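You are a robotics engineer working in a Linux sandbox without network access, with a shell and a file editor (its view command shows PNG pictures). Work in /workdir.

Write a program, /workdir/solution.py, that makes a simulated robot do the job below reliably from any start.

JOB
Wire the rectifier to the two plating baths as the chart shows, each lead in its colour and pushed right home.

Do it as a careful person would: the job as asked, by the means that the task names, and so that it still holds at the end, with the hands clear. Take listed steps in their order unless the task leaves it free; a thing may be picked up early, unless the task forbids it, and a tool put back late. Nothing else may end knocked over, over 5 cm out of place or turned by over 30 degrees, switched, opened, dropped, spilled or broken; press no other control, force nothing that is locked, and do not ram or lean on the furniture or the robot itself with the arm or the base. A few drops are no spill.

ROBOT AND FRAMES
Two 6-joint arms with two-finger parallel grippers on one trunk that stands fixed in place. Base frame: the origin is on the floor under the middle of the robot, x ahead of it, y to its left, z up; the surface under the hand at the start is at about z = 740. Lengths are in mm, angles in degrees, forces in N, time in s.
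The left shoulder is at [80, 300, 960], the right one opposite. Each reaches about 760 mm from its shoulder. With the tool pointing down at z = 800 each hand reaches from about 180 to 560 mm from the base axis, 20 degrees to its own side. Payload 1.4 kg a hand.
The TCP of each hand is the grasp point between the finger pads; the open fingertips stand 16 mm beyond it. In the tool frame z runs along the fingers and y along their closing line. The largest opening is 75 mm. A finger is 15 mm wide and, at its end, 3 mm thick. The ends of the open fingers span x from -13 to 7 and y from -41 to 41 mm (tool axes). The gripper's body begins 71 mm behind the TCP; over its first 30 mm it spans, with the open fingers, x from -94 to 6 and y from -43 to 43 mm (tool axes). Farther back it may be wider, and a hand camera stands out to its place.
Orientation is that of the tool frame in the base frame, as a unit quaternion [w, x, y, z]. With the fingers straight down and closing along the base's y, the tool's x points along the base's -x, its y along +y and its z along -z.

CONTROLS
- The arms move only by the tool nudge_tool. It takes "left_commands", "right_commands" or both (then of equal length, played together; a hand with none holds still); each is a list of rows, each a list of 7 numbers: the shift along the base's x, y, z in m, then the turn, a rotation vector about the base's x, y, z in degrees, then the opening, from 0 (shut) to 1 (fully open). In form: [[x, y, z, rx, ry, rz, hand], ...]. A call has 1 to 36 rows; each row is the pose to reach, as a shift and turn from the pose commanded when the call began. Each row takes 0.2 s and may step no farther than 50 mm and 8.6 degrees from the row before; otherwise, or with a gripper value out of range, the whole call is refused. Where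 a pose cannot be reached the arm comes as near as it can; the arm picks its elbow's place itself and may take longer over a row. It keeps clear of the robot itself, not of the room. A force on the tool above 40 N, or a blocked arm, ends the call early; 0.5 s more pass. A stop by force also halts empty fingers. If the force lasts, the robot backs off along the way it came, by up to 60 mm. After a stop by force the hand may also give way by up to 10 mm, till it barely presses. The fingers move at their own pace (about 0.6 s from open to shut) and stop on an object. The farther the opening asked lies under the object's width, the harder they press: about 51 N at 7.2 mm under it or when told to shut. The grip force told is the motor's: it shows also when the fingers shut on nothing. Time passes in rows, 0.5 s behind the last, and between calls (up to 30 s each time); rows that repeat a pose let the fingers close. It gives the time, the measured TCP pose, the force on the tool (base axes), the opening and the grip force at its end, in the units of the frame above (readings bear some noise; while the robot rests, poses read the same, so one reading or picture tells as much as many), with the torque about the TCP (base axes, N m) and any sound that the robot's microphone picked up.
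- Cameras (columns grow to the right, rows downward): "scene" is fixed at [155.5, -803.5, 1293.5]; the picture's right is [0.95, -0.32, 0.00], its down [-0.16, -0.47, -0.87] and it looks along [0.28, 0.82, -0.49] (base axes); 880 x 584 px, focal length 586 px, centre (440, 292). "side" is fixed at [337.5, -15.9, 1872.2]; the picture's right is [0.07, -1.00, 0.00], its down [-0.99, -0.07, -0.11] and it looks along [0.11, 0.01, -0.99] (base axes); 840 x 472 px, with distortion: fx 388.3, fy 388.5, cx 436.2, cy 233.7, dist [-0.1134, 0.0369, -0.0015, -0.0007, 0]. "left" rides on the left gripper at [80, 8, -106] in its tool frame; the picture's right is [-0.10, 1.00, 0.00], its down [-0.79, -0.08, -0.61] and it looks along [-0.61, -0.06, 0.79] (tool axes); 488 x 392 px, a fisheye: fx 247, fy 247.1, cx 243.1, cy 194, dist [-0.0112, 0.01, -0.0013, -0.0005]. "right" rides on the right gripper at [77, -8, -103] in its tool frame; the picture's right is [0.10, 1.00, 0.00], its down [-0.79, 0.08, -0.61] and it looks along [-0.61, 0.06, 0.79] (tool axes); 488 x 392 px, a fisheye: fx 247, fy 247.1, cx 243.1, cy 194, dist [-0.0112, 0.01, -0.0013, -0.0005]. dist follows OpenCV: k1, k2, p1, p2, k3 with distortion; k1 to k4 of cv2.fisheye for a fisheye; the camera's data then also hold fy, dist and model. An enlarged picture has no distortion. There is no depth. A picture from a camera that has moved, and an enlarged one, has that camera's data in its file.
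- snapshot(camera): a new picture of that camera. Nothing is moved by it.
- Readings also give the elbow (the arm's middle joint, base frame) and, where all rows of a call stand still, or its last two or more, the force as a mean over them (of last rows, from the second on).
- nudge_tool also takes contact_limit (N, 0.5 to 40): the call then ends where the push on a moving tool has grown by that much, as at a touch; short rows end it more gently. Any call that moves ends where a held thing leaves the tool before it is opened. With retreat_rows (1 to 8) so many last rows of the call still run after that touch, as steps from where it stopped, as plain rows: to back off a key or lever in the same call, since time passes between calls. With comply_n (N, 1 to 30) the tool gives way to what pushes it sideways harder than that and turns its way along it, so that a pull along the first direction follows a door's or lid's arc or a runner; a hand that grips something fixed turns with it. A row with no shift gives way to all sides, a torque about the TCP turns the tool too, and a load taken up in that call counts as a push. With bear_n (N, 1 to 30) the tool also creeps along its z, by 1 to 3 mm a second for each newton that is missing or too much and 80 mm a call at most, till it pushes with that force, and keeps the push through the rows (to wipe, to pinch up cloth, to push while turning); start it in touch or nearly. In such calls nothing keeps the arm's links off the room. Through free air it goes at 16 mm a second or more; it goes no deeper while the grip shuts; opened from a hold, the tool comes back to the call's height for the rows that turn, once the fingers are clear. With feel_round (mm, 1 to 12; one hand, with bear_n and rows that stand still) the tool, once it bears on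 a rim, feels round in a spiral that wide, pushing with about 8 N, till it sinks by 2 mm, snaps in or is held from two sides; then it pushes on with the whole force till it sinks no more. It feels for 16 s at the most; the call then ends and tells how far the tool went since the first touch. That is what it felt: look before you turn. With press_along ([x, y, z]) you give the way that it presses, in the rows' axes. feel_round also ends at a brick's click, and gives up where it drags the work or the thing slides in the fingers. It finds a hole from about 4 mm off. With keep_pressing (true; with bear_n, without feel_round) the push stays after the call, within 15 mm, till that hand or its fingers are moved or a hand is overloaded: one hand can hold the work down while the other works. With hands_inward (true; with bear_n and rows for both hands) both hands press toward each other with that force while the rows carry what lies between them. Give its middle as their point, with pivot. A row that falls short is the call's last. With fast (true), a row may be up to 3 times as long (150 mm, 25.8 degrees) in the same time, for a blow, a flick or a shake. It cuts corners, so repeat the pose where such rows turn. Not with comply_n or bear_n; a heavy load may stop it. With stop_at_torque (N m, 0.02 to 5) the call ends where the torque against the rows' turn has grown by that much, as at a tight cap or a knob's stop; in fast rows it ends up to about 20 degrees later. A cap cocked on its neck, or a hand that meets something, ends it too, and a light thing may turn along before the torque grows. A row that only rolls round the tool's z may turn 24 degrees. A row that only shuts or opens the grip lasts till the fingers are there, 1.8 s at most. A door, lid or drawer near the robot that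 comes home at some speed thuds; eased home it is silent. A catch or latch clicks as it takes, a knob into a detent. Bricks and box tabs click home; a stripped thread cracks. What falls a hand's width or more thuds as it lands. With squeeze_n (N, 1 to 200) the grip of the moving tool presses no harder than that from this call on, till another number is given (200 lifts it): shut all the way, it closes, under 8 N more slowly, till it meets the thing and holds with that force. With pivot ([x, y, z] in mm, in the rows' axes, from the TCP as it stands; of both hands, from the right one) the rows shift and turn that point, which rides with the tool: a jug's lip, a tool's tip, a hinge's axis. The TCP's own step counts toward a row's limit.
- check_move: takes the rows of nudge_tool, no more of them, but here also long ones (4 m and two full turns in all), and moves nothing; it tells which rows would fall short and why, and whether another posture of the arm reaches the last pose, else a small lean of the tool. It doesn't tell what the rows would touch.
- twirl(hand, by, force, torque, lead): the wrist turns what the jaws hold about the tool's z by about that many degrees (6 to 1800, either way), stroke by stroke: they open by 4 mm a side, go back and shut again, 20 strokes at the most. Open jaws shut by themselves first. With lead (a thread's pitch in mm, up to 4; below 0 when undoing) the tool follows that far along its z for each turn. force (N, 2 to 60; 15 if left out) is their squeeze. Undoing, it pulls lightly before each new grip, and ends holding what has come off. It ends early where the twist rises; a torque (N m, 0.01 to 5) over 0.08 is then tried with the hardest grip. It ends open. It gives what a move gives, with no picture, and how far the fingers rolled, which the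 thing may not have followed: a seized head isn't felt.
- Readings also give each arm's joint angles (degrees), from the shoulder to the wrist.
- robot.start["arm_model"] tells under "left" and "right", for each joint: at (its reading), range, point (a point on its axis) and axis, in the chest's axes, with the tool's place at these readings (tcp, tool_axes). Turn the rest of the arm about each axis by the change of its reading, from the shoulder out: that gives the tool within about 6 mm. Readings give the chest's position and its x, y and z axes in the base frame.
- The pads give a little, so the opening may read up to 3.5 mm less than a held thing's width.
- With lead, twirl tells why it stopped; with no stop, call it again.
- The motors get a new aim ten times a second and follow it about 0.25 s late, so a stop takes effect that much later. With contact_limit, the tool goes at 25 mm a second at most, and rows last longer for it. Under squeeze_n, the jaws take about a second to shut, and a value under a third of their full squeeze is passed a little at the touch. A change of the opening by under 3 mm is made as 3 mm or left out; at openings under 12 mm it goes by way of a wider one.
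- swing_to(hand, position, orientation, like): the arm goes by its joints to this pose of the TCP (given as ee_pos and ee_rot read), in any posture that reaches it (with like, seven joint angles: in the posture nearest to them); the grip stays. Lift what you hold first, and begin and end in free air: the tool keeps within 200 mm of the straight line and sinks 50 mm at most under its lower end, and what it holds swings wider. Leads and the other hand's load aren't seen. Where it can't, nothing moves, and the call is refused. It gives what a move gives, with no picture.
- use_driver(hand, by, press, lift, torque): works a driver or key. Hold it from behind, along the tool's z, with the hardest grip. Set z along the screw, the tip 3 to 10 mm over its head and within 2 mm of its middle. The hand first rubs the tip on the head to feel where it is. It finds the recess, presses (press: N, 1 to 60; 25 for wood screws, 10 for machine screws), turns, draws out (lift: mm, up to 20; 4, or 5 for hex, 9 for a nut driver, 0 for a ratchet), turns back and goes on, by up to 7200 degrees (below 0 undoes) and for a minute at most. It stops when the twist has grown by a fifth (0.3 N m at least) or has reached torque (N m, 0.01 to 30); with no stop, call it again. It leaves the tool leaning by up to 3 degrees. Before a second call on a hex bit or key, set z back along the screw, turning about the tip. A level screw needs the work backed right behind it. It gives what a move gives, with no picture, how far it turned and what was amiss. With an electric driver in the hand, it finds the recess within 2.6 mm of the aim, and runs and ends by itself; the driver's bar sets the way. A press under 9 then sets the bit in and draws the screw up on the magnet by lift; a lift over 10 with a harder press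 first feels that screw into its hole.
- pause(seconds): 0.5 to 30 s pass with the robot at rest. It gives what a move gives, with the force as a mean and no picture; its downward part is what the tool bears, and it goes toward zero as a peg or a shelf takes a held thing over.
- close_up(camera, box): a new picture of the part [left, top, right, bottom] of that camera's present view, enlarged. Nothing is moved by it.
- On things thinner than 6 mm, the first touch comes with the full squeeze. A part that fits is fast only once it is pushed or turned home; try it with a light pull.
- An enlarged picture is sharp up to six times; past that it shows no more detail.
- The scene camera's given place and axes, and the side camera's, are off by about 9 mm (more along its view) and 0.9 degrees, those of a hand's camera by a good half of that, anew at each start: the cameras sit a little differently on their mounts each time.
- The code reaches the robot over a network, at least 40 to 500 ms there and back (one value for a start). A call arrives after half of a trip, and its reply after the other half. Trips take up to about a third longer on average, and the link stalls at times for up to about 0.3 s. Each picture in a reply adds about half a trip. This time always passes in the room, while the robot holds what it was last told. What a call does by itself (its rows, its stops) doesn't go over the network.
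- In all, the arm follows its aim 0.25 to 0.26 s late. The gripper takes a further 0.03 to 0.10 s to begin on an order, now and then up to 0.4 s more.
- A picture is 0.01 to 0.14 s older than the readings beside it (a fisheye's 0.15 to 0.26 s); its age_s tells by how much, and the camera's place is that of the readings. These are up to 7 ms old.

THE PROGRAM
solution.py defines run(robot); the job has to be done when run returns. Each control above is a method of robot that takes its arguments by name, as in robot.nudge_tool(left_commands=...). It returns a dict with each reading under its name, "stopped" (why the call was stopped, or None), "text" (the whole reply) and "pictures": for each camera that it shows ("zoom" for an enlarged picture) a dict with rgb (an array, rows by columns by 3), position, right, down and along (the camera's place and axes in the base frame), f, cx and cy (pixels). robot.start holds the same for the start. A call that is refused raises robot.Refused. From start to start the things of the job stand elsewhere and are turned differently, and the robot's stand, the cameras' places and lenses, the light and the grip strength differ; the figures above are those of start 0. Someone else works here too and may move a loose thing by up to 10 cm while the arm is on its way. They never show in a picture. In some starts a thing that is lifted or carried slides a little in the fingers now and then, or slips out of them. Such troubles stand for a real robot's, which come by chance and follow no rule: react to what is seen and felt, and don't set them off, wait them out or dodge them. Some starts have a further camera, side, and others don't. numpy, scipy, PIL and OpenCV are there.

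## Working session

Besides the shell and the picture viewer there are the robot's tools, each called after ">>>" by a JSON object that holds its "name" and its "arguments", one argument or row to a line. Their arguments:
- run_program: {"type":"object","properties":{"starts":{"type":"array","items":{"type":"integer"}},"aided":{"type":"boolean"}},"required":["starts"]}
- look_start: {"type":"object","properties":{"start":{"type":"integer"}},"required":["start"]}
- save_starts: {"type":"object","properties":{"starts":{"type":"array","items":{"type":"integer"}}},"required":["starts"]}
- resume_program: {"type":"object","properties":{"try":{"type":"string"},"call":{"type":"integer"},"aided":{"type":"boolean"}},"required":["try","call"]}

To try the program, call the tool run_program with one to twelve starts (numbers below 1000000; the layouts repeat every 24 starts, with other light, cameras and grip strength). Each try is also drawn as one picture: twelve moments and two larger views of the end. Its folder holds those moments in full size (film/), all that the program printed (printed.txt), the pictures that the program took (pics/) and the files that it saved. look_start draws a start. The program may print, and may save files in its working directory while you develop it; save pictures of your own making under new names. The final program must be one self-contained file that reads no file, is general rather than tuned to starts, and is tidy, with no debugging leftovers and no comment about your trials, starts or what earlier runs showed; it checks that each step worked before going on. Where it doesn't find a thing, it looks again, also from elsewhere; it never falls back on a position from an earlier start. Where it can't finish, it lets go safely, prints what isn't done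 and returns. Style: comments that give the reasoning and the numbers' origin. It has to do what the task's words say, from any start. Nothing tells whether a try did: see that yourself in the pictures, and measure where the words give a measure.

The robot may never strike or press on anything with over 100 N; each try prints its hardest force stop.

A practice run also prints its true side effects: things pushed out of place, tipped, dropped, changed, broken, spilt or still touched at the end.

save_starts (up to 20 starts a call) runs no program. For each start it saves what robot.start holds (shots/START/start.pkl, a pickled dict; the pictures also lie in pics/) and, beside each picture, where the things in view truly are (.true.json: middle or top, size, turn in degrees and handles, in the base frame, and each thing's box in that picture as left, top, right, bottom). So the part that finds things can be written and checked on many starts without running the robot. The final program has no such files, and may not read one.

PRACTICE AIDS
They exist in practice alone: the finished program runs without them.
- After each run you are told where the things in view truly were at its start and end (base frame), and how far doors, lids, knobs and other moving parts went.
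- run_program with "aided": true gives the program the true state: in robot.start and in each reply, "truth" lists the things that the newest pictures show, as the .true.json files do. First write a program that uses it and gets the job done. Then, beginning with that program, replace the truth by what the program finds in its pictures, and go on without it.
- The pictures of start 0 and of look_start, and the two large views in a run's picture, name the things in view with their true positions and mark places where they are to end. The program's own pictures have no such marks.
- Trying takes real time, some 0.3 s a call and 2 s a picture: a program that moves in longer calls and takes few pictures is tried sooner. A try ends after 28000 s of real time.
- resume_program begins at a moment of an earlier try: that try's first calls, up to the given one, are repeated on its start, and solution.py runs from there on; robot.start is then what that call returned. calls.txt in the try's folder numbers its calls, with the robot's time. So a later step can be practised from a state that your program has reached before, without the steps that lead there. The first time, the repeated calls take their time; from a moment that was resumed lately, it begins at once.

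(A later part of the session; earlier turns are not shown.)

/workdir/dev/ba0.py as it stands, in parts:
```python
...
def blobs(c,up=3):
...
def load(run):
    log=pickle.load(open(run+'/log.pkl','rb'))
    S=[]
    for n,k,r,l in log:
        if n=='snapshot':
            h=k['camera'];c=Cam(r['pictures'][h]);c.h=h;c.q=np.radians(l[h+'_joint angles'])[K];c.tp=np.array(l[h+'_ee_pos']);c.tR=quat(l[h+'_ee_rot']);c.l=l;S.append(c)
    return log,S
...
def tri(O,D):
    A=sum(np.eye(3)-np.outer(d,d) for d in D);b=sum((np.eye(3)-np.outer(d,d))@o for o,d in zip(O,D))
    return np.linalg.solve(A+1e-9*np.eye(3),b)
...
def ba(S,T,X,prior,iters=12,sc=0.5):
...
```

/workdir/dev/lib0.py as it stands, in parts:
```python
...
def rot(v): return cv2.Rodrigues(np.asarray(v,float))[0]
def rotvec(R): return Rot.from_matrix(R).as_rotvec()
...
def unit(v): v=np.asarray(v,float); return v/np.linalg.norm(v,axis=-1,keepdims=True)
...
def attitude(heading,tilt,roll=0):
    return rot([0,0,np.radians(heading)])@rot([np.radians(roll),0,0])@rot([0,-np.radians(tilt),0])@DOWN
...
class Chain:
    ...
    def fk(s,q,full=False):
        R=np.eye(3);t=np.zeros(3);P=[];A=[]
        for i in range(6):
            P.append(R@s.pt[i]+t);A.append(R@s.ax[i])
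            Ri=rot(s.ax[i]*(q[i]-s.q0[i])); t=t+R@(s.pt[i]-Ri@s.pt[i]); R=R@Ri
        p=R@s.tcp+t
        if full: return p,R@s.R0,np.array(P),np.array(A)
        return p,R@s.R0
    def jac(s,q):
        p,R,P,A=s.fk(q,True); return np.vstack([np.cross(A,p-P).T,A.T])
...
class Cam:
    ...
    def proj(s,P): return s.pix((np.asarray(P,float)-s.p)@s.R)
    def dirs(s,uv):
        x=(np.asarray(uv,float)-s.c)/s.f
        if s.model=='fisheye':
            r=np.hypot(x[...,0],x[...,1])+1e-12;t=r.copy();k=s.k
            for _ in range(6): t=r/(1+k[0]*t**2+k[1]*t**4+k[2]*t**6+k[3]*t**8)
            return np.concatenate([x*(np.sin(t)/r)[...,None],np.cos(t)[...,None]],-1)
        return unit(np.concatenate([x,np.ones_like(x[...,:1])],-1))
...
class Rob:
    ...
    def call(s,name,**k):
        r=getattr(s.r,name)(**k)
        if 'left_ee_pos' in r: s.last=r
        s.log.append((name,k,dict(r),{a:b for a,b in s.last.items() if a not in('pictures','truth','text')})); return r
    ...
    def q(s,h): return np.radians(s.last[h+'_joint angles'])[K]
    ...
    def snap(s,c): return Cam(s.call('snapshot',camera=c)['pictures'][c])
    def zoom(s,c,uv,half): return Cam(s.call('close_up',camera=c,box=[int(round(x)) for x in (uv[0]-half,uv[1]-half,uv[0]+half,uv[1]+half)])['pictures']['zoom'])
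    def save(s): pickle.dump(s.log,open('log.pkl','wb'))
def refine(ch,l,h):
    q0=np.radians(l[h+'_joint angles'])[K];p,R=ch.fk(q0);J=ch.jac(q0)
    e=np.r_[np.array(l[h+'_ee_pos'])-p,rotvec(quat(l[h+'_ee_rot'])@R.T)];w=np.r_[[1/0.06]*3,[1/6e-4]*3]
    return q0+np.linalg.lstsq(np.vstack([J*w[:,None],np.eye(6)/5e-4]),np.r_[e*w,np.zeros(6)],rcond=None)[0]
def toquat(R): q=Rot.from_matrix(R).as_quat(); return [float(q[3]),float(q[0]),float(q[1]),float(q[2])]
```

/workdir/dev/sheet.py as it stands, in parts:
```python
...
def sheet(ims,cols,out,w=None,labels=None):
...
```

>>> {"name": "run_program", "arguments": {
  "starts": [0,7]
}}

```text
start 0: the program ran to its end; ended at 193 s after 194 calls; force stops 0; side effects: none; picture: runs/005_start0/film.png
truly, at the start (base frame, mm): red lead middle [512.0, 157.0, 743.0]; red plug middle [503.0, 406.0, 746.0], turned 156.0 degrees; red plug middle [505.0, -95.0, 746.0], turned -1.0 degrees; black lead middle [378.0, 120.0, 742.0]; black plug middle [388.0, 352.0, 746.0], turned 152.0 degrees; black plug middle [337.0, -119.0, 746.0], turned 95.0 degrees; yellow lead middle [501.0, 70.0, 743.0]; yellow plug middle [483.0, 312.0, 746.0], turned -31.0 degrees; yellow plug middle [484.0, -179.0, 746.0], turned 113.0 degrees; black lead middle [316.0, -136.0, 742.0]; black plug middle [289.0, 115.0, 746.0], turned 88.0 degrees; black plug middle [342.0, -387.0, 746.0], turned 78.0 degrees; red lead middle [383.0, 16.0, 743.0]; red plug middle [299.0, 231.0, 746.0], turned 28.0 degrees; red plug middle [342.0, -223.0, 746.0], turned 71.0 degrees
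truly, at the end (base frame, mm): red lead middle [512.0, 157.0, 743.0]; red plug middle [503.0, 406.0, 746.0], turned 156.0 degrees; red plug middle [505.0, -95.0, 746.0], turned -1.0 degrees; black lead middle [378.0, 120.0, 742.0]; black plug middle [388.0, 352.0, 746.0], turned 152.0 degrees; black plug middle [337.0, -119.0, 746.0], turned 95.0 degrees; yellow lead middle [501.0, 70.0, 743.0]; yellow plug middle [483.0, 312.0, 746.0], turned -31.0 degrees; yellow plug middle [484.0, -179.0, 746.0], turned 113.0 degrees; black lead middle [316.0, -136.0, 742.0]; black plug middle [289.0, 115.0, 746.0], turned 88.0 degrees; black plug middle [342.0, -387.0, 746.0], turned 78.0 degrees; red lead middle [383.0, 16.0, 743.0]; red plug middle [299.0, 231.0, 746.0], turned 28.0 degrees; red plug middle [342.0, -223.0, 746.0], turned 71.0 degrees
1.2 [450.1, 148.1, 826.3] None
97.3 [441.8, -301.8, 808.0] None

start 7: the program ran to its end; ended at 188 s after 194 calls; force stops 0; side effects: none; picture: runs/005_start7/film.png
truly, at the start (base frame, mm): red lead middle [409.0, 10.0, 742.0]; red plug middle [450.0, 258.0, 746.0], turned 108.0 degrees; red plug middle [382.0, -240.0, 746.0], turned 77.0 degrees; black lead middle [465.0, 24.0, 743.0]; black plug middle [392.0, 264.0, 746.0], turned -40.0 degrees; black plug middle [521.0, -222.0, 746.0], turned 71.0 degrees; yellow lead middle [430.0, -198.0, 742.0]; yellow plug middle [442.0, 55.0, 746.0], turned 76.0 degrees; yellow plug middle [431.0, -450.0, 746.0], turned 97.0 degrees; black lead middle [277.0, -128.0, 742.0]; black plug middle [280.0, 123.0, 746.0], turned 83.0 degrees; black plug middle [273.0, -380.0, 746.0], turned 71.0 degrees; red lead middle [340.0, -166.0, 742.0];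 red plug middle [359.0, 85.0, 746.0], turned 94.0 degrees; red plug middle [321.0, -418.0, 746.0], turned 64.0 degrees
truly, at the end (base frame, mm): red lead middle [409.0, 10.0, 742.0]; red plug middle [450.0, 258.0, 746.0], turned 108.0 degrees; red plug middle [382.0, -240.0, 746.0], turned 77.0 degrees; black lead middle [465.0, 24.0, 743.0]; black plug middle [392.0, 264.0, 746.0], turned -40.0 degrees; black plug middle [521.0, -222.0, 746.0], turned 71.0 degrees; yellow lead middle [430.0, -198.0, 742.0]; yellow plug middle [442.0, 55.0, 746.0], turned 76.0 degrees; yellow plug middle [431.0, -450.0, 746.0], turned 97.0 degrees; black lead middle [277.0, -128.0, 742.0]; black plug middle [280.0, 123.0, 746.0], turned 83.0 degrees; black plug middle [273.0, -380.0, 746.0], turned 71.0 degrees; red lead middle [340.0, -166.0, 742.0]; red plug middle [359.0, 85.0, 746.0], turned 94.0 degrees; red plug middle [321.0, -418.0, 746.0], turned 64.0 degrees
1.3 [454.9, 148.4, 838.2] None
94.8 [445.4, -300.6, 817.6] None
```

```bash
cd /workdir && python3 -c "import matplotlib; print(matplotlib.__version__)"; cat > dev/plot.py <<'E'
import cv2,numpy as np
COL=[(200,0,0),(0,140,0),(0,0,220),(160,0,160),(0,140,200),(90,90,90)]
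def plot(series,title='',w=330,h=250,line=True):
    im=np.full((h,w,3),255,np.uint8);X=np.concatenate([s[0] for s in series]);Y=np.concatenate([s[1] for s in series])
    x0,x1,y0,y1=X.min(),X.max()+1e-9,Y.min(),Y.max()+1e-9
    f=lambda x,y:(int(10+(x-x0)/(x1-x0)*(w-20)),int(h-10-(y-y0)/(y1-y0)*(h-30)))
    cv2.line(im,f(x0,0),f(x1,0),(200,200,200));cv2.line(im,f(0,y0),f(0,y1),(200,200,200))
    for k,(x,y) in enumerate(series):
        P=[f(a,b) for a,b in zip(x,y)]
        if line: cv2.polylines(im,[np.array(P)],False,COL[k%6],1,cv2.LINE_AA)
        for p in P: cv2.circle(im,p,1,COL[k%6],-1)
    cv2.putText(im,f'{title} x[{x0:.2f},{x1:.2f}] y[{y0:.2f},{y1:.2f}]',(3,12),0,0.4,(0,0,0),1,cv2.LINE_AA);cv2.rectangle(im,(0,0),(w-1,h-1),(0,0,0))
    return im
E
python3 - <<'E'
import sys;sys.path.insert(0,'/workdir/dev')
from ba0 import *;from plot import *
D=[]
for s in(0,7):
    st,out=pickle.load(open(f'runs/005_start{s}/fr.pkl','rb'))
    for h in('left','right'):
        ch=Chain(st,h);o=[x for x in out if x[0]==h]
        qc=np.degrees([x[2] for x in o]);q=np.degrees([x[3] for x in o]);tau=np.array([ch.jac(x[3]).T@(x[4]*([1e-3]*3+[1]*3)) for x in o]);tag=np.array([x[1] for x in o])
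        D.append((qc,q,tau,tag))
        print(s,h,'init',(qc-q)[0],'kp',[np.polyfit(np.radians(qc-q)[:,j],tau[:,j],1).round(2) for j in range(6)])
        if s==0: print((qc-q)[-13:])
ims=[plot([((qc-qc[0])[tag=='ramp',j],(qc-q)[tag=='ramp',j]) for qc,q,tau,tag in D],f'j{j} lag',440,300) for j in range(6)]
sheet(ims,3,'v/a.png')
E
```

```text
0 left init [-0.13 -0.89  0.61 -0.33  0.37  0.18] kp [array([-64.47,  -0.02]), array([4.9 , 0.14]), array([-91.47,  -0.12]), array([70.14, -0.04]), array([15.6 , -0.03]), array([-17.17,   0.02])]
[[ 0.26  0.76 -0.79  0.68  0.5   0.36]
 [ 0.25  0.76 -0.77  0.69  0.5   0.35]
 [ 0.23  0.71 -0.7   0.66  0.48  0.35]
 [ 0.2   0.71 -0.68  0.66  0.48  0.39]
 [ 0.21  0.75 -0.69  0.64  0.48  0.4 ]
 [-0.37 -0.92 -0.12  0.07 -0.49 -0.44]
 [ 0.    0.7  -0.33  0.27  0.19  0.2 ]
 [-0.27 -0.84  0.38 -0.29 -0.22 -0.2 ]
 [ 0.03  0.87 -0.43  0.3   0.22  0.26]
 [-0.47 -0.92  0.49 -0.52 -0.58 -0.45]
 [ 0.06  1.03 -0.7   0.35  0.12  0.19]
 [-0.07 -1.02  0.68 -0.83 -0.29 -0.36]
 [ 0.38  0.87 -1.09  0.8   0.47  0.81]]
0 right init [ 0.15 -0.81  0.78 -0.45 -0.17  0.32] kp [array([-26.53,  -0.05]), array([9.94, 0.1 ]), array([-101.23,   -0.13]), array([68.59, -0.02]), array([6.7 , 0.02]), array([-7.63, -0.01])]
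[[ 0.12  0.44 -0.51  0.38  0.33  0.28]
 [ 0.11  0.45 -0.48  0.38  0.33  0.28]
 [ 0.1   0.45 -0.46  0.38  0.34  0.27]
 [ 0.1   0.41 -0.36  0.37  0.34  0.27]
 [ 0.1   0.39 -0.34  0.38  0.33  0.22]
 [-0.4  -0.54  0.04 -0.24 -0.57 -0.66]
 [ 0.13  0.62 -1.    0.83  0.18  0.43]
 [-0.34 -0.62  0.24 -0.25 -0.45 -0.38]
 [-0.12  0.91 -0.97  0.86  0.02  0.23]
 [-0.18 -0.58 -0.06 -0.12 -0.39 -0.3 ]
 [ 0.14  0.48 -0.67  0.64  0.24  0.22]
 [-0.22 -0.89  0.37 -0.47 -0.17 -0.27]
 [ 0.12  0.72 -0.98  0.74  0.22  0.12]]
7 left init [-0.01  0.69  0.26  0.16  0.12  0.25] kp [array([-64.25,  -0.06]), array([5.17, 0.13]), array([-83.79,   0.02]), array([66.25,  0.1 ]), array([16.93,  0.01]), array([-13.41,  -0.01])]
7 right init [ 0.12  0.77  0.67 -0.36 -0.07 -0.26] kp [array([-39.97,  -0.02]), array([-1.77,  0.03]), array([-87.3 ,  -0.03]), array([52.43,  0.09]), array([10.24,  0.01]), array([-9.06, -0.  ])]Traceback (most recent call last):
  File "<string>", line 1, in <module>
    import matplotlib; print(matplotlib.__version__)
    ^^^^^^^^^^^^^^^^^
ModuleNotFoundError: No module named 'matplotlib'
```

View /workdir/v/a.png

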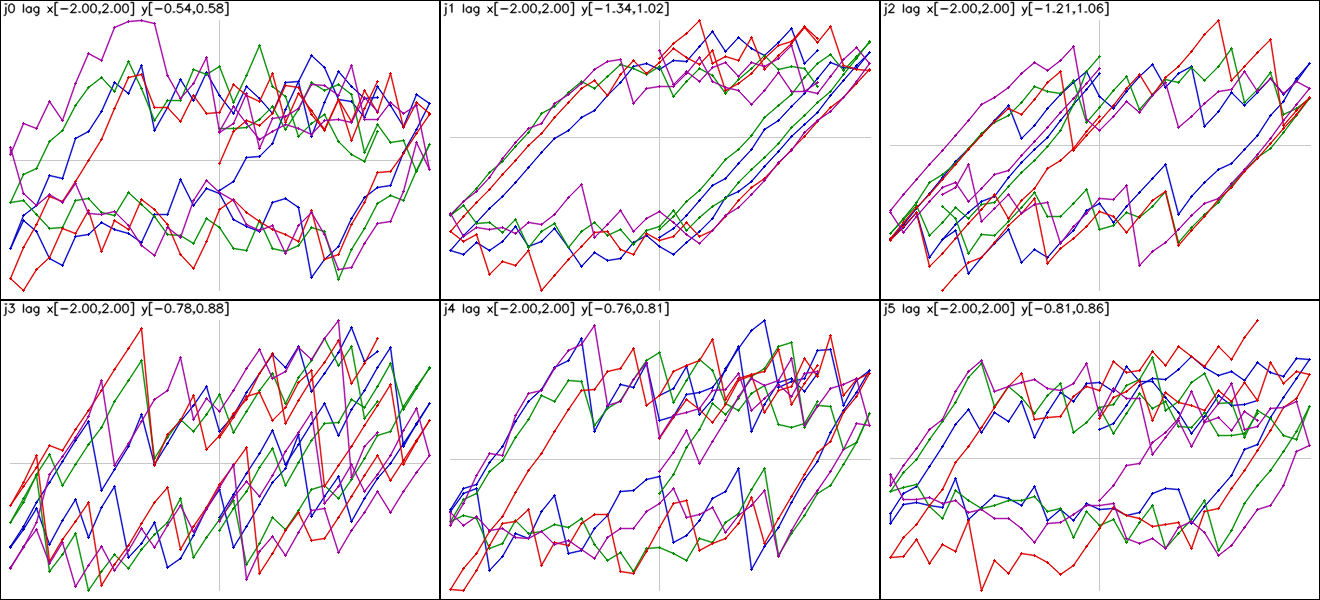

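```bash
cd /workdir && python3 - <<'E'
import sys;sys.path.insert(0,'/workdir/dev')
from ba0 import *;from plot import *
st,out=pickle.load(open(f'runs/005_start7/fr.pkl','rb'))
h='left';ch=Chain(st,h);o=[x for x in out if x[0]==h]
qc=np.degrees([x[2] for x in o]);q=np.degrees([x[3] for x in o])
for i in range(48,84): print(i,q[i]-q[i-1],(qc-q)[i],(ch.fk(o[i][3])[0]-ch.fk(o[i-1][3])[0]).round(1),o[i][4])
E
```

```text
48 [-0.07 -0.47  0.85 -0.78  0.02 -0.28] [-0.45 -0.85  0.18  0.05 -0.64 -0.5 ] [-1.1  1.3  0.2] [-0.2  -0.1  -1.5   0.02 -0.04  0.03]
49 [-0.04 -0.07  0.    0.04 -0.01 -0.02] [-0.54 -0.91  0.3  -0.12 -0.76 -0.61] [0.1 0.3 0.4] [ 2.4  -2.1  -1.1   0.    0.01  0.06]
50 [-0.17 -0.2   0.01  0.01 -0.13 -0.12] [-0.49 -0.83  0.41 -0.26 -0.76 -0.61] [0.6 0.8 1.3] [ 2.9  -2.9  -0.7   0.05  0.    0.06]
51 [0. 0. 0. 0. 0. 0.] [-0.49 -0.83  0.41 -0.26 -0.76 -0.61] [0. 0. 0.] [ 3.8  -2.1  -0.9   0.05 -0.01  0.1 ]
52 [-0.01 -0.01  0.01  0.01  0.   -0.  ] [-0.36 -0.69  0.27 -0.14 -0.64 -0.48] [-0.1  0.1 -0. ] [ 2.3  -2.5  -1.1   0.    0.04  0.05]
53 [ 0.03  0.   -0.    0.01  0.04  0.05] [-0.27 -0.57  0.14 -0.03 -0.55 -0.41] [-0.1 -0.1 -0. ] [ 2.   -2.   -0.7   0.    0.    0.07]
54 [ 0.01  0.02 -0.   -0.01 -0.    0.01] [-0.15 -0.46  0.02  0.11 -0.42 -0.29] [-0.  -0.1 -0.1] [ 1.1  -1.    0.2  -0.03 -0.01  0.05]
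55 [ 0.15 -0.    0.01  0.15  0.03  0.02] [-0.17 -0.33 -0.11  0.08 -0.33 -0.19] [-0.9 -0.7 -0.3] [-0.2  -0.8  -0.7  -0.02 -0.06 -0.08]
56 [ 0.04 -0.   -0.02 -0.01 -0.01 -0.04] [-0.09 -0.21 -0.22  0.21 -0.19 -0.02] [ 0.  -0.3  0.1] [-1.8   1.   -1.1  -0.04 -0.04 -0.06]
57 [ 0.04 -0.01  0.01  0.01  0.    0.03] [ 0.   -0.07 -0.35  0.32 -0.07  0.08] [-0.2 -0.2 -0. ] [-0.4   0.    0.1   0.01 -0.04  0.01]
58 [ 0.04  0.03 -0.02  0.    0.02  0.01] [ 0.09  0.03 -0.45  0.44  0.03  0.19] [ 0.  -0.2 -0.1] [-4.2   1.4  -0.5   0.01 -0.05  0.  ]
59 [-0.   -0.02  0.02 -0.01 -0.    0.  ] [ 0.21  0.17 -0.6   0.58  0.16  0.32] [-0.   0.   0.1] [-1.4   0.9  -1.1  -0.03 -0.02  0.  ]
60 [-0.   -0.   -0.01 -0.    0.   -0.  ] [ 0.34  0.3  -0.71  0.7   0.29  0.45] [ 0.1 -0.   0.1] [-2.5   0.3   0.2   0.   -0.04 -0.03]
61 [ 0.11 -0.    0.    0.    0.01  0.04] [ 0.35  0.43 -0.83  0.82  0.4   0.53] [-0.3 -0.8 -0. ] [-1.2   2.5  -0.1  -0.05 -0.06 -0.06]
62 [ 0.26  0.06 -0.57  0.96  0.12  0.41] [ 0.22  0.5  -0.39 -0.01  0.4   0.25] [-0.6 -1.7  1. ] [-4.9   3.3  -0.6  -0.01 -0.07 -0.08]
63 [ 0.13  0.26 -0.05 -0.06  0.02  0.12] [ 0.22  0.36 -0.46  0.18  0.51  0.26] [-0.3 -0.9 -1.4] [-3.8   1.9   0.4   0.   -0.03 -0.07]
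64 [ 0.18 -0.06  0.01  0.04  0.1   0.12] [ 0.16  0.55 -0.59  0.26  0.53  0.26] [-0.5 -1.   0.3] [-2.5   2.3   0.8  -0.02  0.   -0.04]
65 [ 0.02 -0.    0.01 -0.03  0.01  0.  ] [ 0.27  0.67 -0.73  0.41  0.64  0.39] [ 0.  -0.1  0. ] [-1.7   1.2   0.1   0.02  0.02 -0.05]
66 [ 0.2   0.24 -0.26  0.45  0.46  0.06] [ 0.19  0.55 -0.59  0.08  0.31  0.45] [-0.6  0.1 -0.9] [-4.2   1.8  -0.6  -0.04 -0.02 -0.06]
67 [ 0.12  0.03 -0.16  0.04  0.06  0.15] [ 0.2   0.65 -0.55  0.17  0.37  0.42] [ 0.5 -1.1  0.6] [-3.7   2.6  -0.3  -0.01 -0.01 -0.06]
68 [ 0.01  0.   -0.   -0.01 -0.01 -0.05] [ 0.31  0.77 -0.68  0.3   0.51  0.6 ] [ 0.  -0.1  0. ] [-3.4   2.8   0.6  -0.04  0.01 -0.09]
69 [ 0.17  0.2  -0.02  0.04  0.09  0.19] [ 0.27  0.69 -0.78  0.39  0.54  0.54] [-0.7 -0.9 -1.3] [-2.5   2.8   0.    0.01  0.02 -0.06]
70 [ 0.15  0.19 -0.04 -0.03  0.1   0.12] [ 0.24  0.63 -0.87  0.55  0.57  0.55] [-0.4 -0.8 -1. ] [-3.6   2.8  -0.1  -0.03  0.06 -0.05]
71 [ 0.01  0.   -0.   -0.   -0.    0.  ] [ 0.36  0.75 -0.99  0.67  0.7   0.67] [-0.  -0.1  0. ] [-3.4   2.5   0.4  -0.01  0.01 -0.02]
72 [ 0.33  0.47 -0.67  0.55  0.48  0.22] [ 0.16  0.41 -0.44  0.25  0.34  0.58] [ 0.6 -1.6 -0.6] [-2.3   1.   -0.8  -0.03 -0.04 -0.04]
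73 [ 0.    0.07 -0.   -0.01  0.    0.01] [ 0.28  0.46 -0.56  0.38  0.47  0.7 ] [-0.1 -0.  -0.4] [-2.9   2.6   0.5  -0.02  0.   -0.04]
74 [ 0.19  0.03 -0.02 -0.01  0.1   0.18] [ 0.21  0.56 -0.67  0.51  0.49  0.64] [-0.3 -1.2 -0.1] [-2.9   3.    0.6  -0.03 -0.03 -0.07]
75 [ 0.21 -0.01  0.01  0.02  0.1   0.19] [ 0.13  0.69 -0.81  0.62  0.51  0.57] [-0.6 -1.2 -0. ] [-2.3   1.7   1.2  -0.01  0.03 -0.09]
76 [-0.    0.01  0.   -0.01 -0.    0.  ] [ 0.25  0.8  -0.94  0.75  0.64  0.7 ] [-0.   0.  -0.1] [-2.    2.7   0.4   0.02  0.   -0.08]
77 [ 0.3   0.09 -0.08  0.39  0.45  0.2 ] [ 0.08  0.83 -0.98  0.49  0.31  0.62] [-1.5 -0.4 -0.7] [-2.2   2.1   2.3   0.05  0.04 -0.11]
78 [-0.01 -0.01 -0.02  0.    0.   -0.01] [ 0.22  0.97 -1.09  0.61  0.44  0.75] [ 0.2 -0.   0.2] [-3.    2.5   0.8  -0.01 -0.02 -0.06]
79 [ 0.01  0.23  0.   -0.03  0.02  0.01] [ 0.33  0.86 -1.21  0.77  0.54  0.86] [-0.4  0.1 -1.6] [-1.7   2.3   1.9   0.01  0.06 -0.05]
80 [-0.01 -0.01 -0.04 -0.01 -0.04  0.  ] [ 0.33  0.88 -1.18  0.78  0.58  0.86] [ 0.3 -0.2  0.3] [-3.    2.4   0.7  -0.01 -0.03 -0.08]
81 [ 0.03  0.02 -0.06  0.03 -0.    0.01] [ 0.31  0.85 -1.12  0.75  0.59  0.85] [ 0.1 -0.3  0.1] [-3.6   1.4   0.3  -0.01  0.02 -0.08]
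82 [ 0.02  0.03 -0.03  0.    0.    0.01] [ 0.29  0.83 -1.09  0.75  0.59  0.84] [ 0.  -0.2 -0.1] [-2.2   1.8   0.7  -0.02 -0.02 -0.04]
83 [ 0.04  0.01 -0.04  0.01  0.07 -0.04] [ 0.25  0.81 -1.05  0.74  0.51  0.88] [ 0.1 -0.1  0.1] [-2.6   1.9   0.4  -0.02 -0.04 -0.05]
```

```bash
cd /workdir && cat > dev/sock0.py <<'E'
import sys;sys.path.insert(0,'/workdir/dev')
from ba0 import *
for s in(0,7,20):
    st,S,T,X=pickle.load(open(f'runs/004_start{s}/ba.pkl','rb'))
    tr=st[2]['truth'];prior={};n0=len(T)-10;j=n0
    for k,t in enumerate(tr):
        if 'lead' in t['name']: lead=np.array(t['corners'])
        else:
            P=np.array(t['centre']);e=lead[np.argmin(np.linalg.norm(lead-P,axis=1))]
            prior[j]=(P+4*unit(e-P),np.array([4,4,16.]));j+=1
    ba(S,T,X,prior,10)
    print(np.std([X[j]-prior[j][0] for j in prior],0))
    obs=[(c,k,c.Q@c.dirs(u),b) for c in S for k,u,b in blobs(c)]
    pts=[(k,c.P+d*(780-c.P[2])/d[2]) for c,k,d,b in obs if d[2]<-0.3]
    found=[]
    for k,p in pts:
        if not(450<p[0]<650): continue
        for thr in(12,6,3,1.5,1.0):
            inl=[(c,d,b) for c,kk,d,b in obs if kk==k and np.linalg.norm(np.cross(p-c.P,d))<thr]
            if len(inl)<8: break
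            p=tri([c.P for c,d,b in inl],[d for c,d,b in inl])
        else:
            if p[2]>760 and all(np.linalg.norm(p-f[1])>5 for f in found): found.append((k,p,len(inl),np.median([b/247*np.linalg.norm(p-c.P) for c,d,b in inl if (c.Q.T@d)[2]>0.85] or [0])))
    found.sort(key=lambda f:-f[1][1]);pp=found[0][1]
    for k,p,n,b in found: d=pp-p;print(k,p,n,'dia %.1f pitch %.1f yaw %.1f'%(b,np.linalg.norm(d),np.degrees(np.arctan2(-d[0],d[1]))));pp=p
    pickle.dump((st,S,T,X,found),open(f'runs/004_start{s}/ba2.pkl','wb'))
E
python3 dev/sock0.py
```

```text
BA median px 0.17291904989415544 647
[0.36 0.51 0.09]
red [540.04 320.62 785.65] 25 dia 22.4 pitch 0.0 yaw -0.0
black [540.21 250.47 785.55] 27 dia 22.2 pitch 70.2 yaw 0.1
red [540.16 111.86 785.71] 30 dia 22.4 pitch 138.6 yaw -0.0
black [540.15  55.65 785.69] 29 dia 22.6 pitch 56.2 yaw -0.0
red [540.19  -0.68 785.72] 34 dia 22.6 pitch 56.3 yaw 0.0
black [540.16 -57.02 785.67] 27 dia 22.4 pitch 56.3 yaw -0.0
yellow [ 540.18 -113.2   785.66] 29 dia 22.5 pitch 56.2 yaw 0.0
yellow [ 540.13 -238.55  785.65] 32 dia 22.6 pitch 125.3 yaw -0.0
black [ 540.06 -296.81  785.64] 28 dia 22.7 pitch 58.3 yaw -0.1
red [ 539.96 -354.86  785.64] 23 dia 22.5 pitch 58.0 yaw -0.1
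BA median px 0.18955384874134912 547
[0.37 0.73 0.21]
red [540.51 271.61 786.02] 30 dia 22.9 pitch 0.0 yaw -0.0
black [540.49 201.13 785.97] 27 dia 22.6 pitch 70.5 yaw -0.0
red [540.55  62.31 785.97] 27 dia 22.9 pitch 138.8 yaw 0.0
black [540.75   6.07 785.85] 36 dia 23.1 pitch 56.2 yaw 0.2
red [540.78 -50.35 785.79] 25 dia 22.6 pitch 56.4 yaw 0.0
black [ 540.84 -106.8   785.74] 31 dia 22.9 pitch 56.4 yaw 0.1
yellow [ 540.88 -163.06  785.63] 31 dia 22.7 pitch 56.3 yaw 0.0
yellow [ 540.79 -288.54  785.49] 29 dia 23.0 pitch 125.5 yaw -0.0
black [ 540.59 -346.76  785.65] 25 dia 22.9 pitch 58.2 yaw -0.2
red [ 540.82 -405.17  785.54] 20 dia 22.9 pitch 58.4 yaw 0.2
BA median px 0.18066555543349655 528
[0.52 0.55 0.24]
red [490.02 321.65 786.82] 21 dia 22.7 pitch 0.0 yaw -0.0
black [490.24 251.38 786.58] 22 dia 22.6 pitch 70.3 yaw 0.2
red [490.36 112.59 786.43] 31 dia 22.7 pitch 138.8 yaw 0.0
black [490.38  56.38 786.31] 32 dia 22.7 pitch 56.2 yaw 0.0
red [490.41   0.05 786.25] 26 dia 22.7 pitch 56.3 yaw 0.0
black [490.44 -56.35 786.05] 34 dia 22.7 pitch 56.4 yaw 0.0
yellow [ 490.61 -112.61  785.88] 26 dia 22.5 pitch 56.3 yaw 0.2
yellow [ 490.61 -238.1   785.53] 24 dia 22.5 pitch 125.5 yaw -0.0
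black [ 490.84 -296.83  785.41] 19 dia 22.9 pitch 58.7 yaw 0.2
red [ 490.67 -354.96  785.41] 18 dia 22.6 pitch 58.1 yaw -0.2
```

```bash
cd /workdir && cat > dev/cal0.py <<'E'
import sys;sys.path.insert(0,'/workdir/dev')
from lib0 import *
def gtorque(ch,q):
    p,R,P,A=ch.fk(q,True)
    W=p-R@np.array([44,0,166.7])
    ms=[(1,(P[1]+P[2])/2,1.2),(2,(P[2]+P[3])/2,0.9),(3,(P[3]+W)/2,0.45),(4,W,0.35),(5,W+R@[0,0,70],0.6)]
    return np.array([sum(m*9.81e-3*A[j]@np.cross(c-P[j],[0,0,-1]) for i,c,m in ms if i>=j) for j in range(6)])
SG=np.r_[[.04]*6,[.01]*6,[15]*3,[.02]*3,[10]*3,[.01]*3]
class Cal:
    def __init__(s,ch,mp,mR): s.ch=ch;s.v=np.zeros(24);s.mp=mp;s.mR=mR
    def tool(s,q):
        x=s.v*SG;p,R=s.ch.fk(q+x[:6]+x[6:12]*gtorque(s.ch,q));B=rot(x[15:18]);o=s.ch.pt[0]
        return B@(p-o)+o+x[12:15],B@R
    def mount(s): x=s.v*SG;return s.mp+x[18:21],rot(x[21:24])@s.mR
    def cam(s,q):
        p,R=s.tool(q);mp,mR=s.mount();return p+R@mp,R@mR
    def ik(s,p,R):
        p=np.asarray(p,float);q,m=s.ch.ik(p,R)
        for i in range(5):
            p1,R1=s.tool(q);q=q+np.linalg.solve(s.ch.jac(q),np.r_[p-p1,rotvec(R@R1.T)])
        return q
if __name__=='__main__':
  np.set_printoptions(precision=2,suppress=True,linewidth=200)
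  import cal0
  for s in(0,7,20):
    st,S,T,X,found=pickle.load(open(f'runs/004_start{s}/ba2.pkl','rb'));cal={}
    for h in('left','right'):
        ch=Chain(st[2],h);C=[c for c in S if c.h==h]
        for c in C: c.q=refine(ch,c.l,h)
        F=[ch.fk(c.q) for c in C]
        k=cal0.Cal(ch,np.mean([R.T@(c.p-p) for c,(p,R) in zip(C,F)],0),Rot.from_matrix([R.T@c.R for c,(p,R) in zip(C,F)]).mean().as_matrix())
        def f(v):
            k.v=v;r=[]
            for c in C: p,R=k.cam(c.q);r+=[(p-c.P)/0.5,np.degrees(rotvec(R@c.Q.T))/0.08]
            return np.r_[np.concatenate(r),v]
        v=np.zeros(24)
        for it in range(3):
            r0=f(v);J=np.array([(f(v+e*1e-3)-r0)/1e-3 for e in np.eye(len(v))]).T;v=v-np.linalg.lstsq(J,r0,rcond=None)[0]
        r=f(v)[:-24].reshape(-1,6);print(s,h,r.std(0)*([.5]*3+[.08]*3),k.mp,k.mount()[0],(v*SG)[12:15],np.std([R.T@(c.p-p) for c,(p,R) in zip(C,F)],0));cal[h]=k
    pickle.dump((cal,[f[1] for f in found]),open(f'dev/cal{s}.pkl','wb'))
E
python3 dev/cal0.py
cat > dev/rob1.py <<'E'
from cal0 import *
np.set_printoptions(precision=2,suppress=True,linewidth=200)
BAND=np.radians([0.22,0.75,0.55,0.35,0.4,0.4]);BIAS=np.radians([0,-.08,-.15,0.05,0,0])
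class Rob1(Rob):
    def __init__(s,robot,start):
        Rob.__init__(s,robot);s.cal,s.sock=pickle.load(open(f'/workdir/dev/cal{start}.pkl','rb'));s.ch={h:c.ch for h,c in s.cal.items()};s.qc={};s.out=open('out.txt','w');s.n=0
    def say(s,*a): print(len(s.log)-1,*a,file=s.out,flush=True)
    def q(s,h): return refine(s.ch[h],s.last,h)
    def tool(s,h): return s.cal[h].tool(s.q(h))
    def swing(s,h,p,R):
        q=s.cal[h].ik(p,R);p,R=s.ch[h].fk(q);s.call('swing_to',hand=h,position=[float(x) for x in p],orientation=toquat(R));s.qc[h]=q
    def rows(s,h,qs,grip=None,**k):
        if grip is not None: s.grip[h]=grip
        ch=s.ch[h];p0,R0=ch.fk(s.qc[h]);rows=[]
        for q in qs:
            p1,R1=ch.fk(q);rows.append([float(x) for x in(*(p1-p0)/1000,*np.degrees(rotvec(R1@R0.T)),s.grip[h])])
        r=s.call('nudge_tool',**{h+'_commands':rows},**k);s.qc[h]=qs[-1]
        if r['stopped']: s.say('STOP',r['stopped'])
        x=[l for l in r['text'].split('\n') if not l.startswith(('left','right','chest','t:'))]
        if x: s.say(x)
        return r
    def line(s,h,p,R,step=20,**k):
        p0,R0=s.tool(h);w=rotvec(R@R0.T);p=np.asarray(p,float)
        n=int(max(1,np.ceil(np.linalg.norm(p-p0)/step),np.ceil(np.degrees(np.linalg.norm(w))/5)));qp=s.q(h);lag=s.qc[h]-qp;qs=[]
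        for i in range(1,n+1):
            q=s.cal[h].ik(p0+(p-p0)*i/n,rot(w*i/n)@R0);d=q-qp;a=np.clip(np.abs(d)/np.radians(0.1),0,1)
            lag=lag*(1-a)+a*(np.sign(d)*BAND+BIAS);qs.append(q+lag);qp=q
        r=s.rows(h,qs,**k);return r
    def view(s,h,d):
        c=Cam(d)
        if h in s.cal:
            k=s.cal[h];R=c.R@k.mR.T;q,_=s.ch[h].ik(c.p-R@k.mp,R,s.q(h));c.p,c.R=k.cam(q)
        return c
    def look(s,h,P,half,name):
        c=Cam(s.log[0][2]['pictures'][h]) if s.log[0][2].get('pictures') else s.snap(h)
        if h in s.cal: c.p,c.R=s.cal[h].cam(s.q(h))
        z=s.view(h,s.zoom(h,c.proj(P),half).d);z.tools={a:s.tool(a) for a in s.cal};z.l=s.log[-1][3];z.truth=s.log[-1][2].get('truth')
        s.n+=1;cv2.imwrite(f'z{s.n:02d}_{name}.png',z.rgb[...,::-1]);pickle.dump(z,open(f'z{s.n:02d}_{name}.pkl','wb'));return z
    def state(s,h,tag,p=None):
        t,R=s.tool(h);s.say(tag,t if p is None else t-p,'F',s.last[h+'_wrist_force'],'lag',np.degrees(s.qc[h]-s.q(h)),'w',s.last[h+'_grip_width'],s.last[h+'_grasp_force'])
E
cat > solution.py <<'E'
import sys; sys.path.insert(0,'/workdir/dev')
from rob1 import *
def run(robot):
    R=Rob1(robot,0)
    R.swing('right',[380,-120,860],attitude(0,0))
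    R.swing('left',[380,0,870],attitude(-90,48))
    R.rows('right',[R.qc['right']]*5,grip=12/75)
    p,A=R.tool('right')
    R.look('left',p+A@[-20,0,-30],70,'side')
    R.look('left',p,25,'side')
    R.look('right',p,50,'own')
    R.swing('right',[380,-120,860],attitude(90,0))
    p,A=R.tool('right')
    R.look('left',p+A@[0,0,-30],70,'front')
    R.look('left',p,25,'front')
    R.rows('right',[R.qc['right']]*5,grip=0)
    R.look('right',p,50,'own')
    R.save()
E
```

```text
0 left [0.42 0.65 0.47 0.05 0.07 0.15] [  79.76    7.05 -106.44] [ 79.32   5.18 -99.07] [4.44 4.93 1.74] [0.39 0.41 0.31]
0 right [0.57 0.62 0.76 0.09 0.08 0.13] [  77.78   -7.1  -103.2 ] [  86.99   -8.89 -117.16] [-6.92 -1.03  4.21] [0.26 0.29 0.23]
7 left [0.7  0.73 0.61 0.06 0.06 0.13] [  79.92    8.32 -106.48] [  79.78    7.45 -110.58] [-4.02  1.16  4.79] [0.4  0.34 0.25]
7 right [0.44 0.67 0.43 0.07 0.04 0.14] [  76.26   -7.46 -101.74] [  83.92  -11.43 -120.13] [ 0.54 -4.1   1.63] [0.23 0.27 0.18]
20 left [0.6  0.66 0.67 0.06 0.06 0.17] [  78.97    7.15 -106.06] [  86.26    2.74 -111.48] [4.46 3.54 4.38] [0.38 0.38 0.33]
20 right [0.55 0.85 0.55 0.13 0.16 0.2 ] [  80.19   -7.84 -106.12] [  80.64   -9.74 -108.65] [29.46 -5.34 -0.72] [0.2  0.31 0.23]
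```

>>> {"name": "run_program", "arguments": {
  "starts": [0],
  "aided": true
}}

```text
start 0: the program ran to its end; ended at 10 s after 11 calls; force stops 0; side effects: none; picture: runs/006_start0/film.png
truly, at the start (base frame, mm): red lead middle [512.0, 157.0, 743.0]; red plug middle [503.0, 406.0, 746.0], turned 156.0 degrees; red plug middle [505.0, -95.0, 746.0], turned -1.0 degrees; black lead middle [378.0, 120.0, 742.0]; black plug middle [388.0, 352.0, 746.0], turned 152.0 degrees; black plug middle [337.0, -119.0, 746.0], turned 95.0 degrees; yellow lead middle [501.0, 70.0, 743.0]; yellow plug middle [483.0, 312.0, 746.0], turned -31.0 degrees; yellow plug middle [484.0, -179.0, 746.0], turned 113.0 degrees; black lead middle [316.0, -136.0, 742.0]; black plug middle [289.0, 115.0, 746.0], turned 88.0 degrees; black plug middle [342.0, -387.0, 746.0], turned 78.0 degrees; red lead middle [383.0, 16.0, 743.0]; red plug middle [299.0, 231.0, 746.0], turned 28.0 degrees; red plug middle [342.0, -223.0, 746.0], turned 71.0 degrees
truly, at the end (base frame, mm): red lead middle [512.0, 157.0, 743.0]; red plug middle [503.0, 406.0, 746.0], turned 156.0 degrees; red plug middle [505.0, -95.0, 746.0], turned -1.0 degrees; black lead middle [378.0, 120.0, 742.0]; black plug middle [388.0, 352.0, 746.0], turned 152.0 degrees; black plug middle [337.0, -119.0, 746.0], turned 95.0 degrees; yellow lead middle [501.0, 70.0, 743.0]; yellow plug middle [483.0, 312.0, 746.0], turned -31.0 degrees; yellow plug middle [484.0, -179.0, 746.0], turned 113.0 degrees; black lead middle [316.0, -136.0, 742.0]; black plug middle [289.0, 115.0, 746.0], turned 88.0 degrees; black plug middle [342.0, -387.0, 746.0], turned 78.0 degrees; red lead middle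 [383.0, 16.0, 743.0]; red plug middle [299.0, 231.0, 746.0], turned 28.0 degrees; red plug middle [342.0, -223.0, 746.0], turned 71.0 degrees
```

```bash
cd /workdir && python3 - <<'E'
import sys,glob;sys.path.insert(0,'/workdir/dev')
from rob1 import *;from sheet import sheet
ims=[]
for f in sorted(glob.glob('runs/006_start0/z*.pkl')):
    z=pickle.load(open(f,'rb'));im=(255*(z.rgb[...,::-1]/255.)**0.5).astype(np.uint8).copy();p,A=z.tools['right']
    for a in range(-90,31,10):
        for b in range(-70,21,10):
            P=[a,6,b] if 'side' in f else [0,a+30,b]
            u=z.proj(p+A@P);cv2.circle(im,tuple(int(round(x)) for x in u),2,(0,0,255) if P[0]==P[2]==0 and abs(P[1])<7 else (0,255,0),-1)
    ims.append(im[::-1,::-1])
sheet(ims,3,'v/a.png')
E
```

```text
(no output)
```

View /workdir/v/a.png

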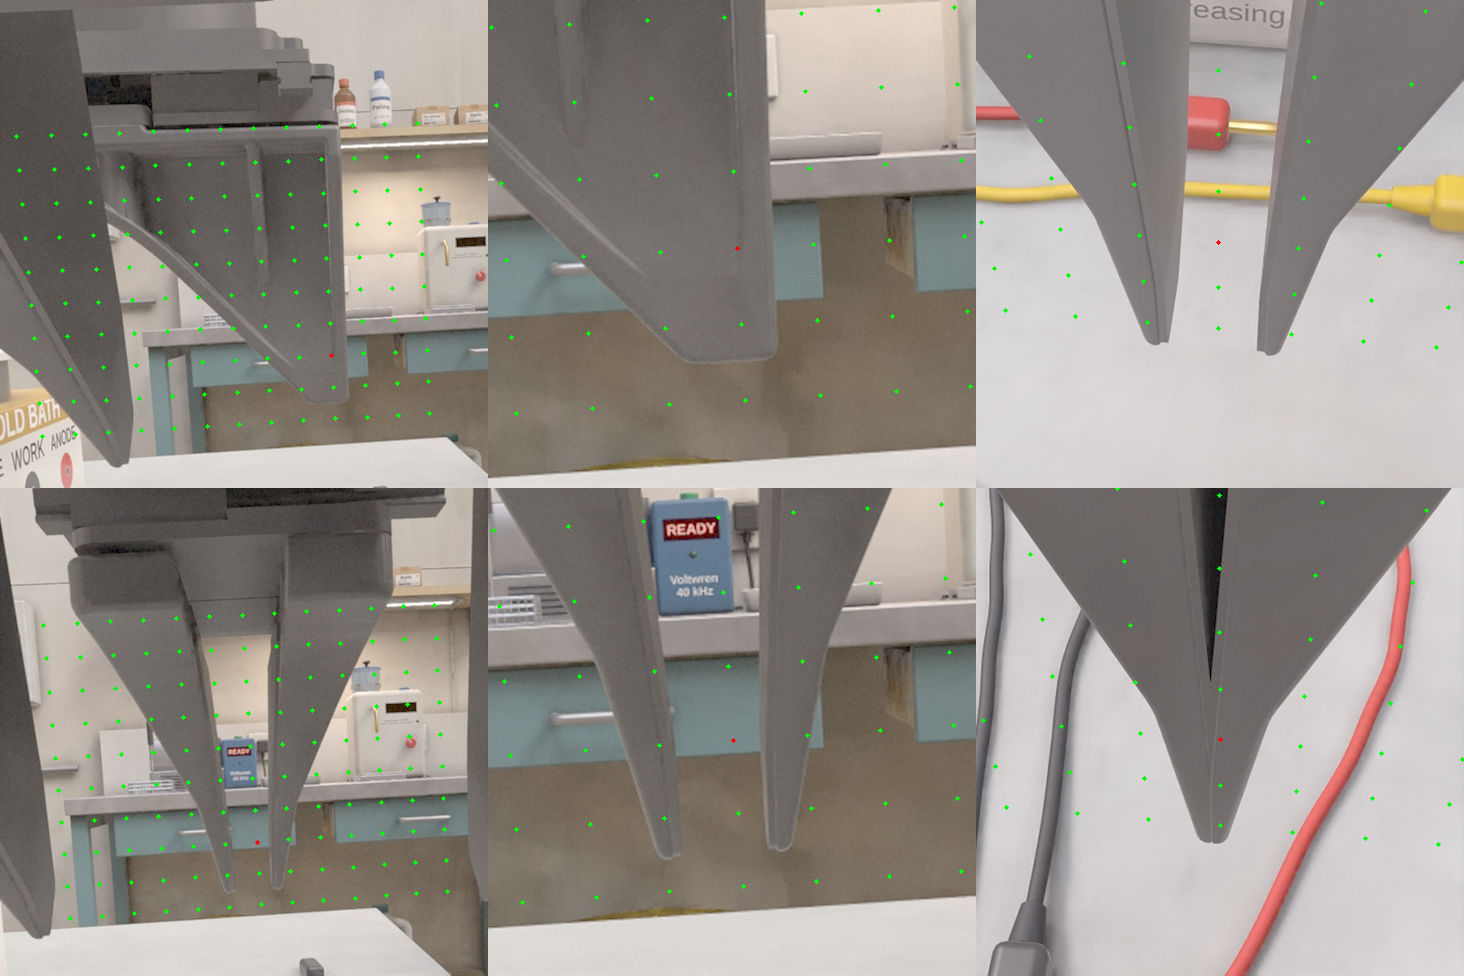

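```bash
cd /workdir && cat > solution.py <<'E'
import sys; sys.path.insert(0,'/workdir/dev')
from rob1 import *
def run(robot):
    R=Rob1(robot,0);h='right'
    def truth(P):
        t=R.log[-1][2].get('truth') or []
        c=[x for x in t if 'plug' in x['name']]
        if c: x=min(c,key=lambda x:np.linalg.norm(np.array(x['centre'])-P));R.say('   truth',x['centre'],x.get('tilt'),x.get('yaw'))
    R.swing('left',[380,-110,880],attitude(-55,30))
    hd=-83.7;A=attitude(hd,37);d=rot([0,0,np.radians(hd)])[:,0];P=np.array([342,-387,746.]);g=P-17.5*d;g[2]=755.8
    R.swing(h,g+[0,0,70],A);R.state(h,'hover',g)
    R.line(h,g+[0,0,20],A,grip=30/75);R.state(h,'low',g)
    R.look(h,P,40,'low')
    R.line(h,g+[0,0,8],A,step=5);R.state(h,'8',g)
    R.line(h,g+[0,0,0],A,step=4);R.state(h,'0',g)
    R.line(h,g+[0,0,-1],A,step=4);R.state(h,'-1',g)
    R.look(h,P,40,'down')
    R.rows(h,[R.qc[h]],grip=0);R.state(h,'shut',g)
    R.look(h,P,40,'shut');truth(P)
    R.line(h,g+[0,0,50],A,step=10);R.state(h,'lift',g)
    S=R.sock[8];A=attitude(0,37);home=S+[-28.5,0,9.8]
    R.line(h,home+[-60,0,10],A);R.state(h,'pre',home)
    R.line(h,home+[-25,0,0],A,step=8);R.state(h,'standoff',home)
    R.look('left',S+[-25,0,0],22,'watch');truth(S);R.look(h,S,40,'own')
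    for x in(-21,-18,-15,-12,-8,-4,0,0,0):
        R.line(h,home+[x,0,0],A,step=2);R.state(h,x,home)
    R.look('left',S+[-25,0,0],22,'watch');truth(S)
    R.save()
E
```

```text
(no output)
```

>>> {"name": "run_program", "arguments": {
  "starts": [0],
  "aided": true
}}

```text
start 0: the program ran to its end; ended at 36 s after 25 calls; force stops 0; side effects: line black3 b is still touched; picture: runs/007_start0/film.png
truly, at the start (base frame, mm): red lead middle [512.0, 157.0, 743.0]; red plug middle [503.0, 406.0, 746.0], turned 156.0 degrees; red plug middle [505.0, -95.0, 746.0], turned -1.0 degrees; black lead middle [378.0, 120.0, 742.0]; black plug middle [388.0, 352.0, 746.0], turned 152.0 degrees; black plug middle [337.0, -119.0, 746.0], turned 95.0 degrees; yellow lead middle [501.0, 70.0, 743.0]; yellow plug middle [483.0, 312.0, 746.0], turned -31.0 degrees; yellow plug middle [484.0, -179.0, 746.0], turned 113.0 degrees; black lead middle [316.0, -136.0, 742.0]; black plug middle [289.0, 115.0, 746.0], turned 88.0 degrees; black plug middle [342.0, -387.0, 746.0], turned 78.0 degrees; red lead middle [383.0, 16.0, 743.0]; red plug middle [299.0, 231.0, 746.0], turned 28.0 degrees; red plug middle [342.0, -223.0, 746.0], turned 71.0 degrees
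truly, at the end (base frame, mm): red lead middle [512.0, 157.0, 743.0]; red plug middle [503.0, 406.0, 746.0], turned 156.0 degrees; red plug middle [505.0, -95.0, 746.0], turned -1.0 degrees; black lead middle [378.0, 120.0, 742.0]; black plug middle [388.0, 352.0, 746.0], turned 152.0 degrees; black plug middle [337.0, -119.0, 746.0], turned 61.0 degrees; yellow lead middle [501.0, 70.0, 743.0]; yellow plug middle [483.0, 312.0, 746.0], turned -31.0 degrees; yellow plug middle [484.0, -179.0, 746.0], turned 113.0 degrees; black lead middle [354.0, -138.0, 751.0]; black plug middle [291.0, 101.0, 746.0], turned 35.0 degrees; black plug middle [511.0, -295.0, 772.0], turned -1.0 degrees; red lead middle [383.0, 16.0, 743.0]; red plug middle [299.0, 231.0, 746.0], turned 28.0 degrees; red plug middle [342.0, -223.0, 746.0], turned 100.0 degrees
```

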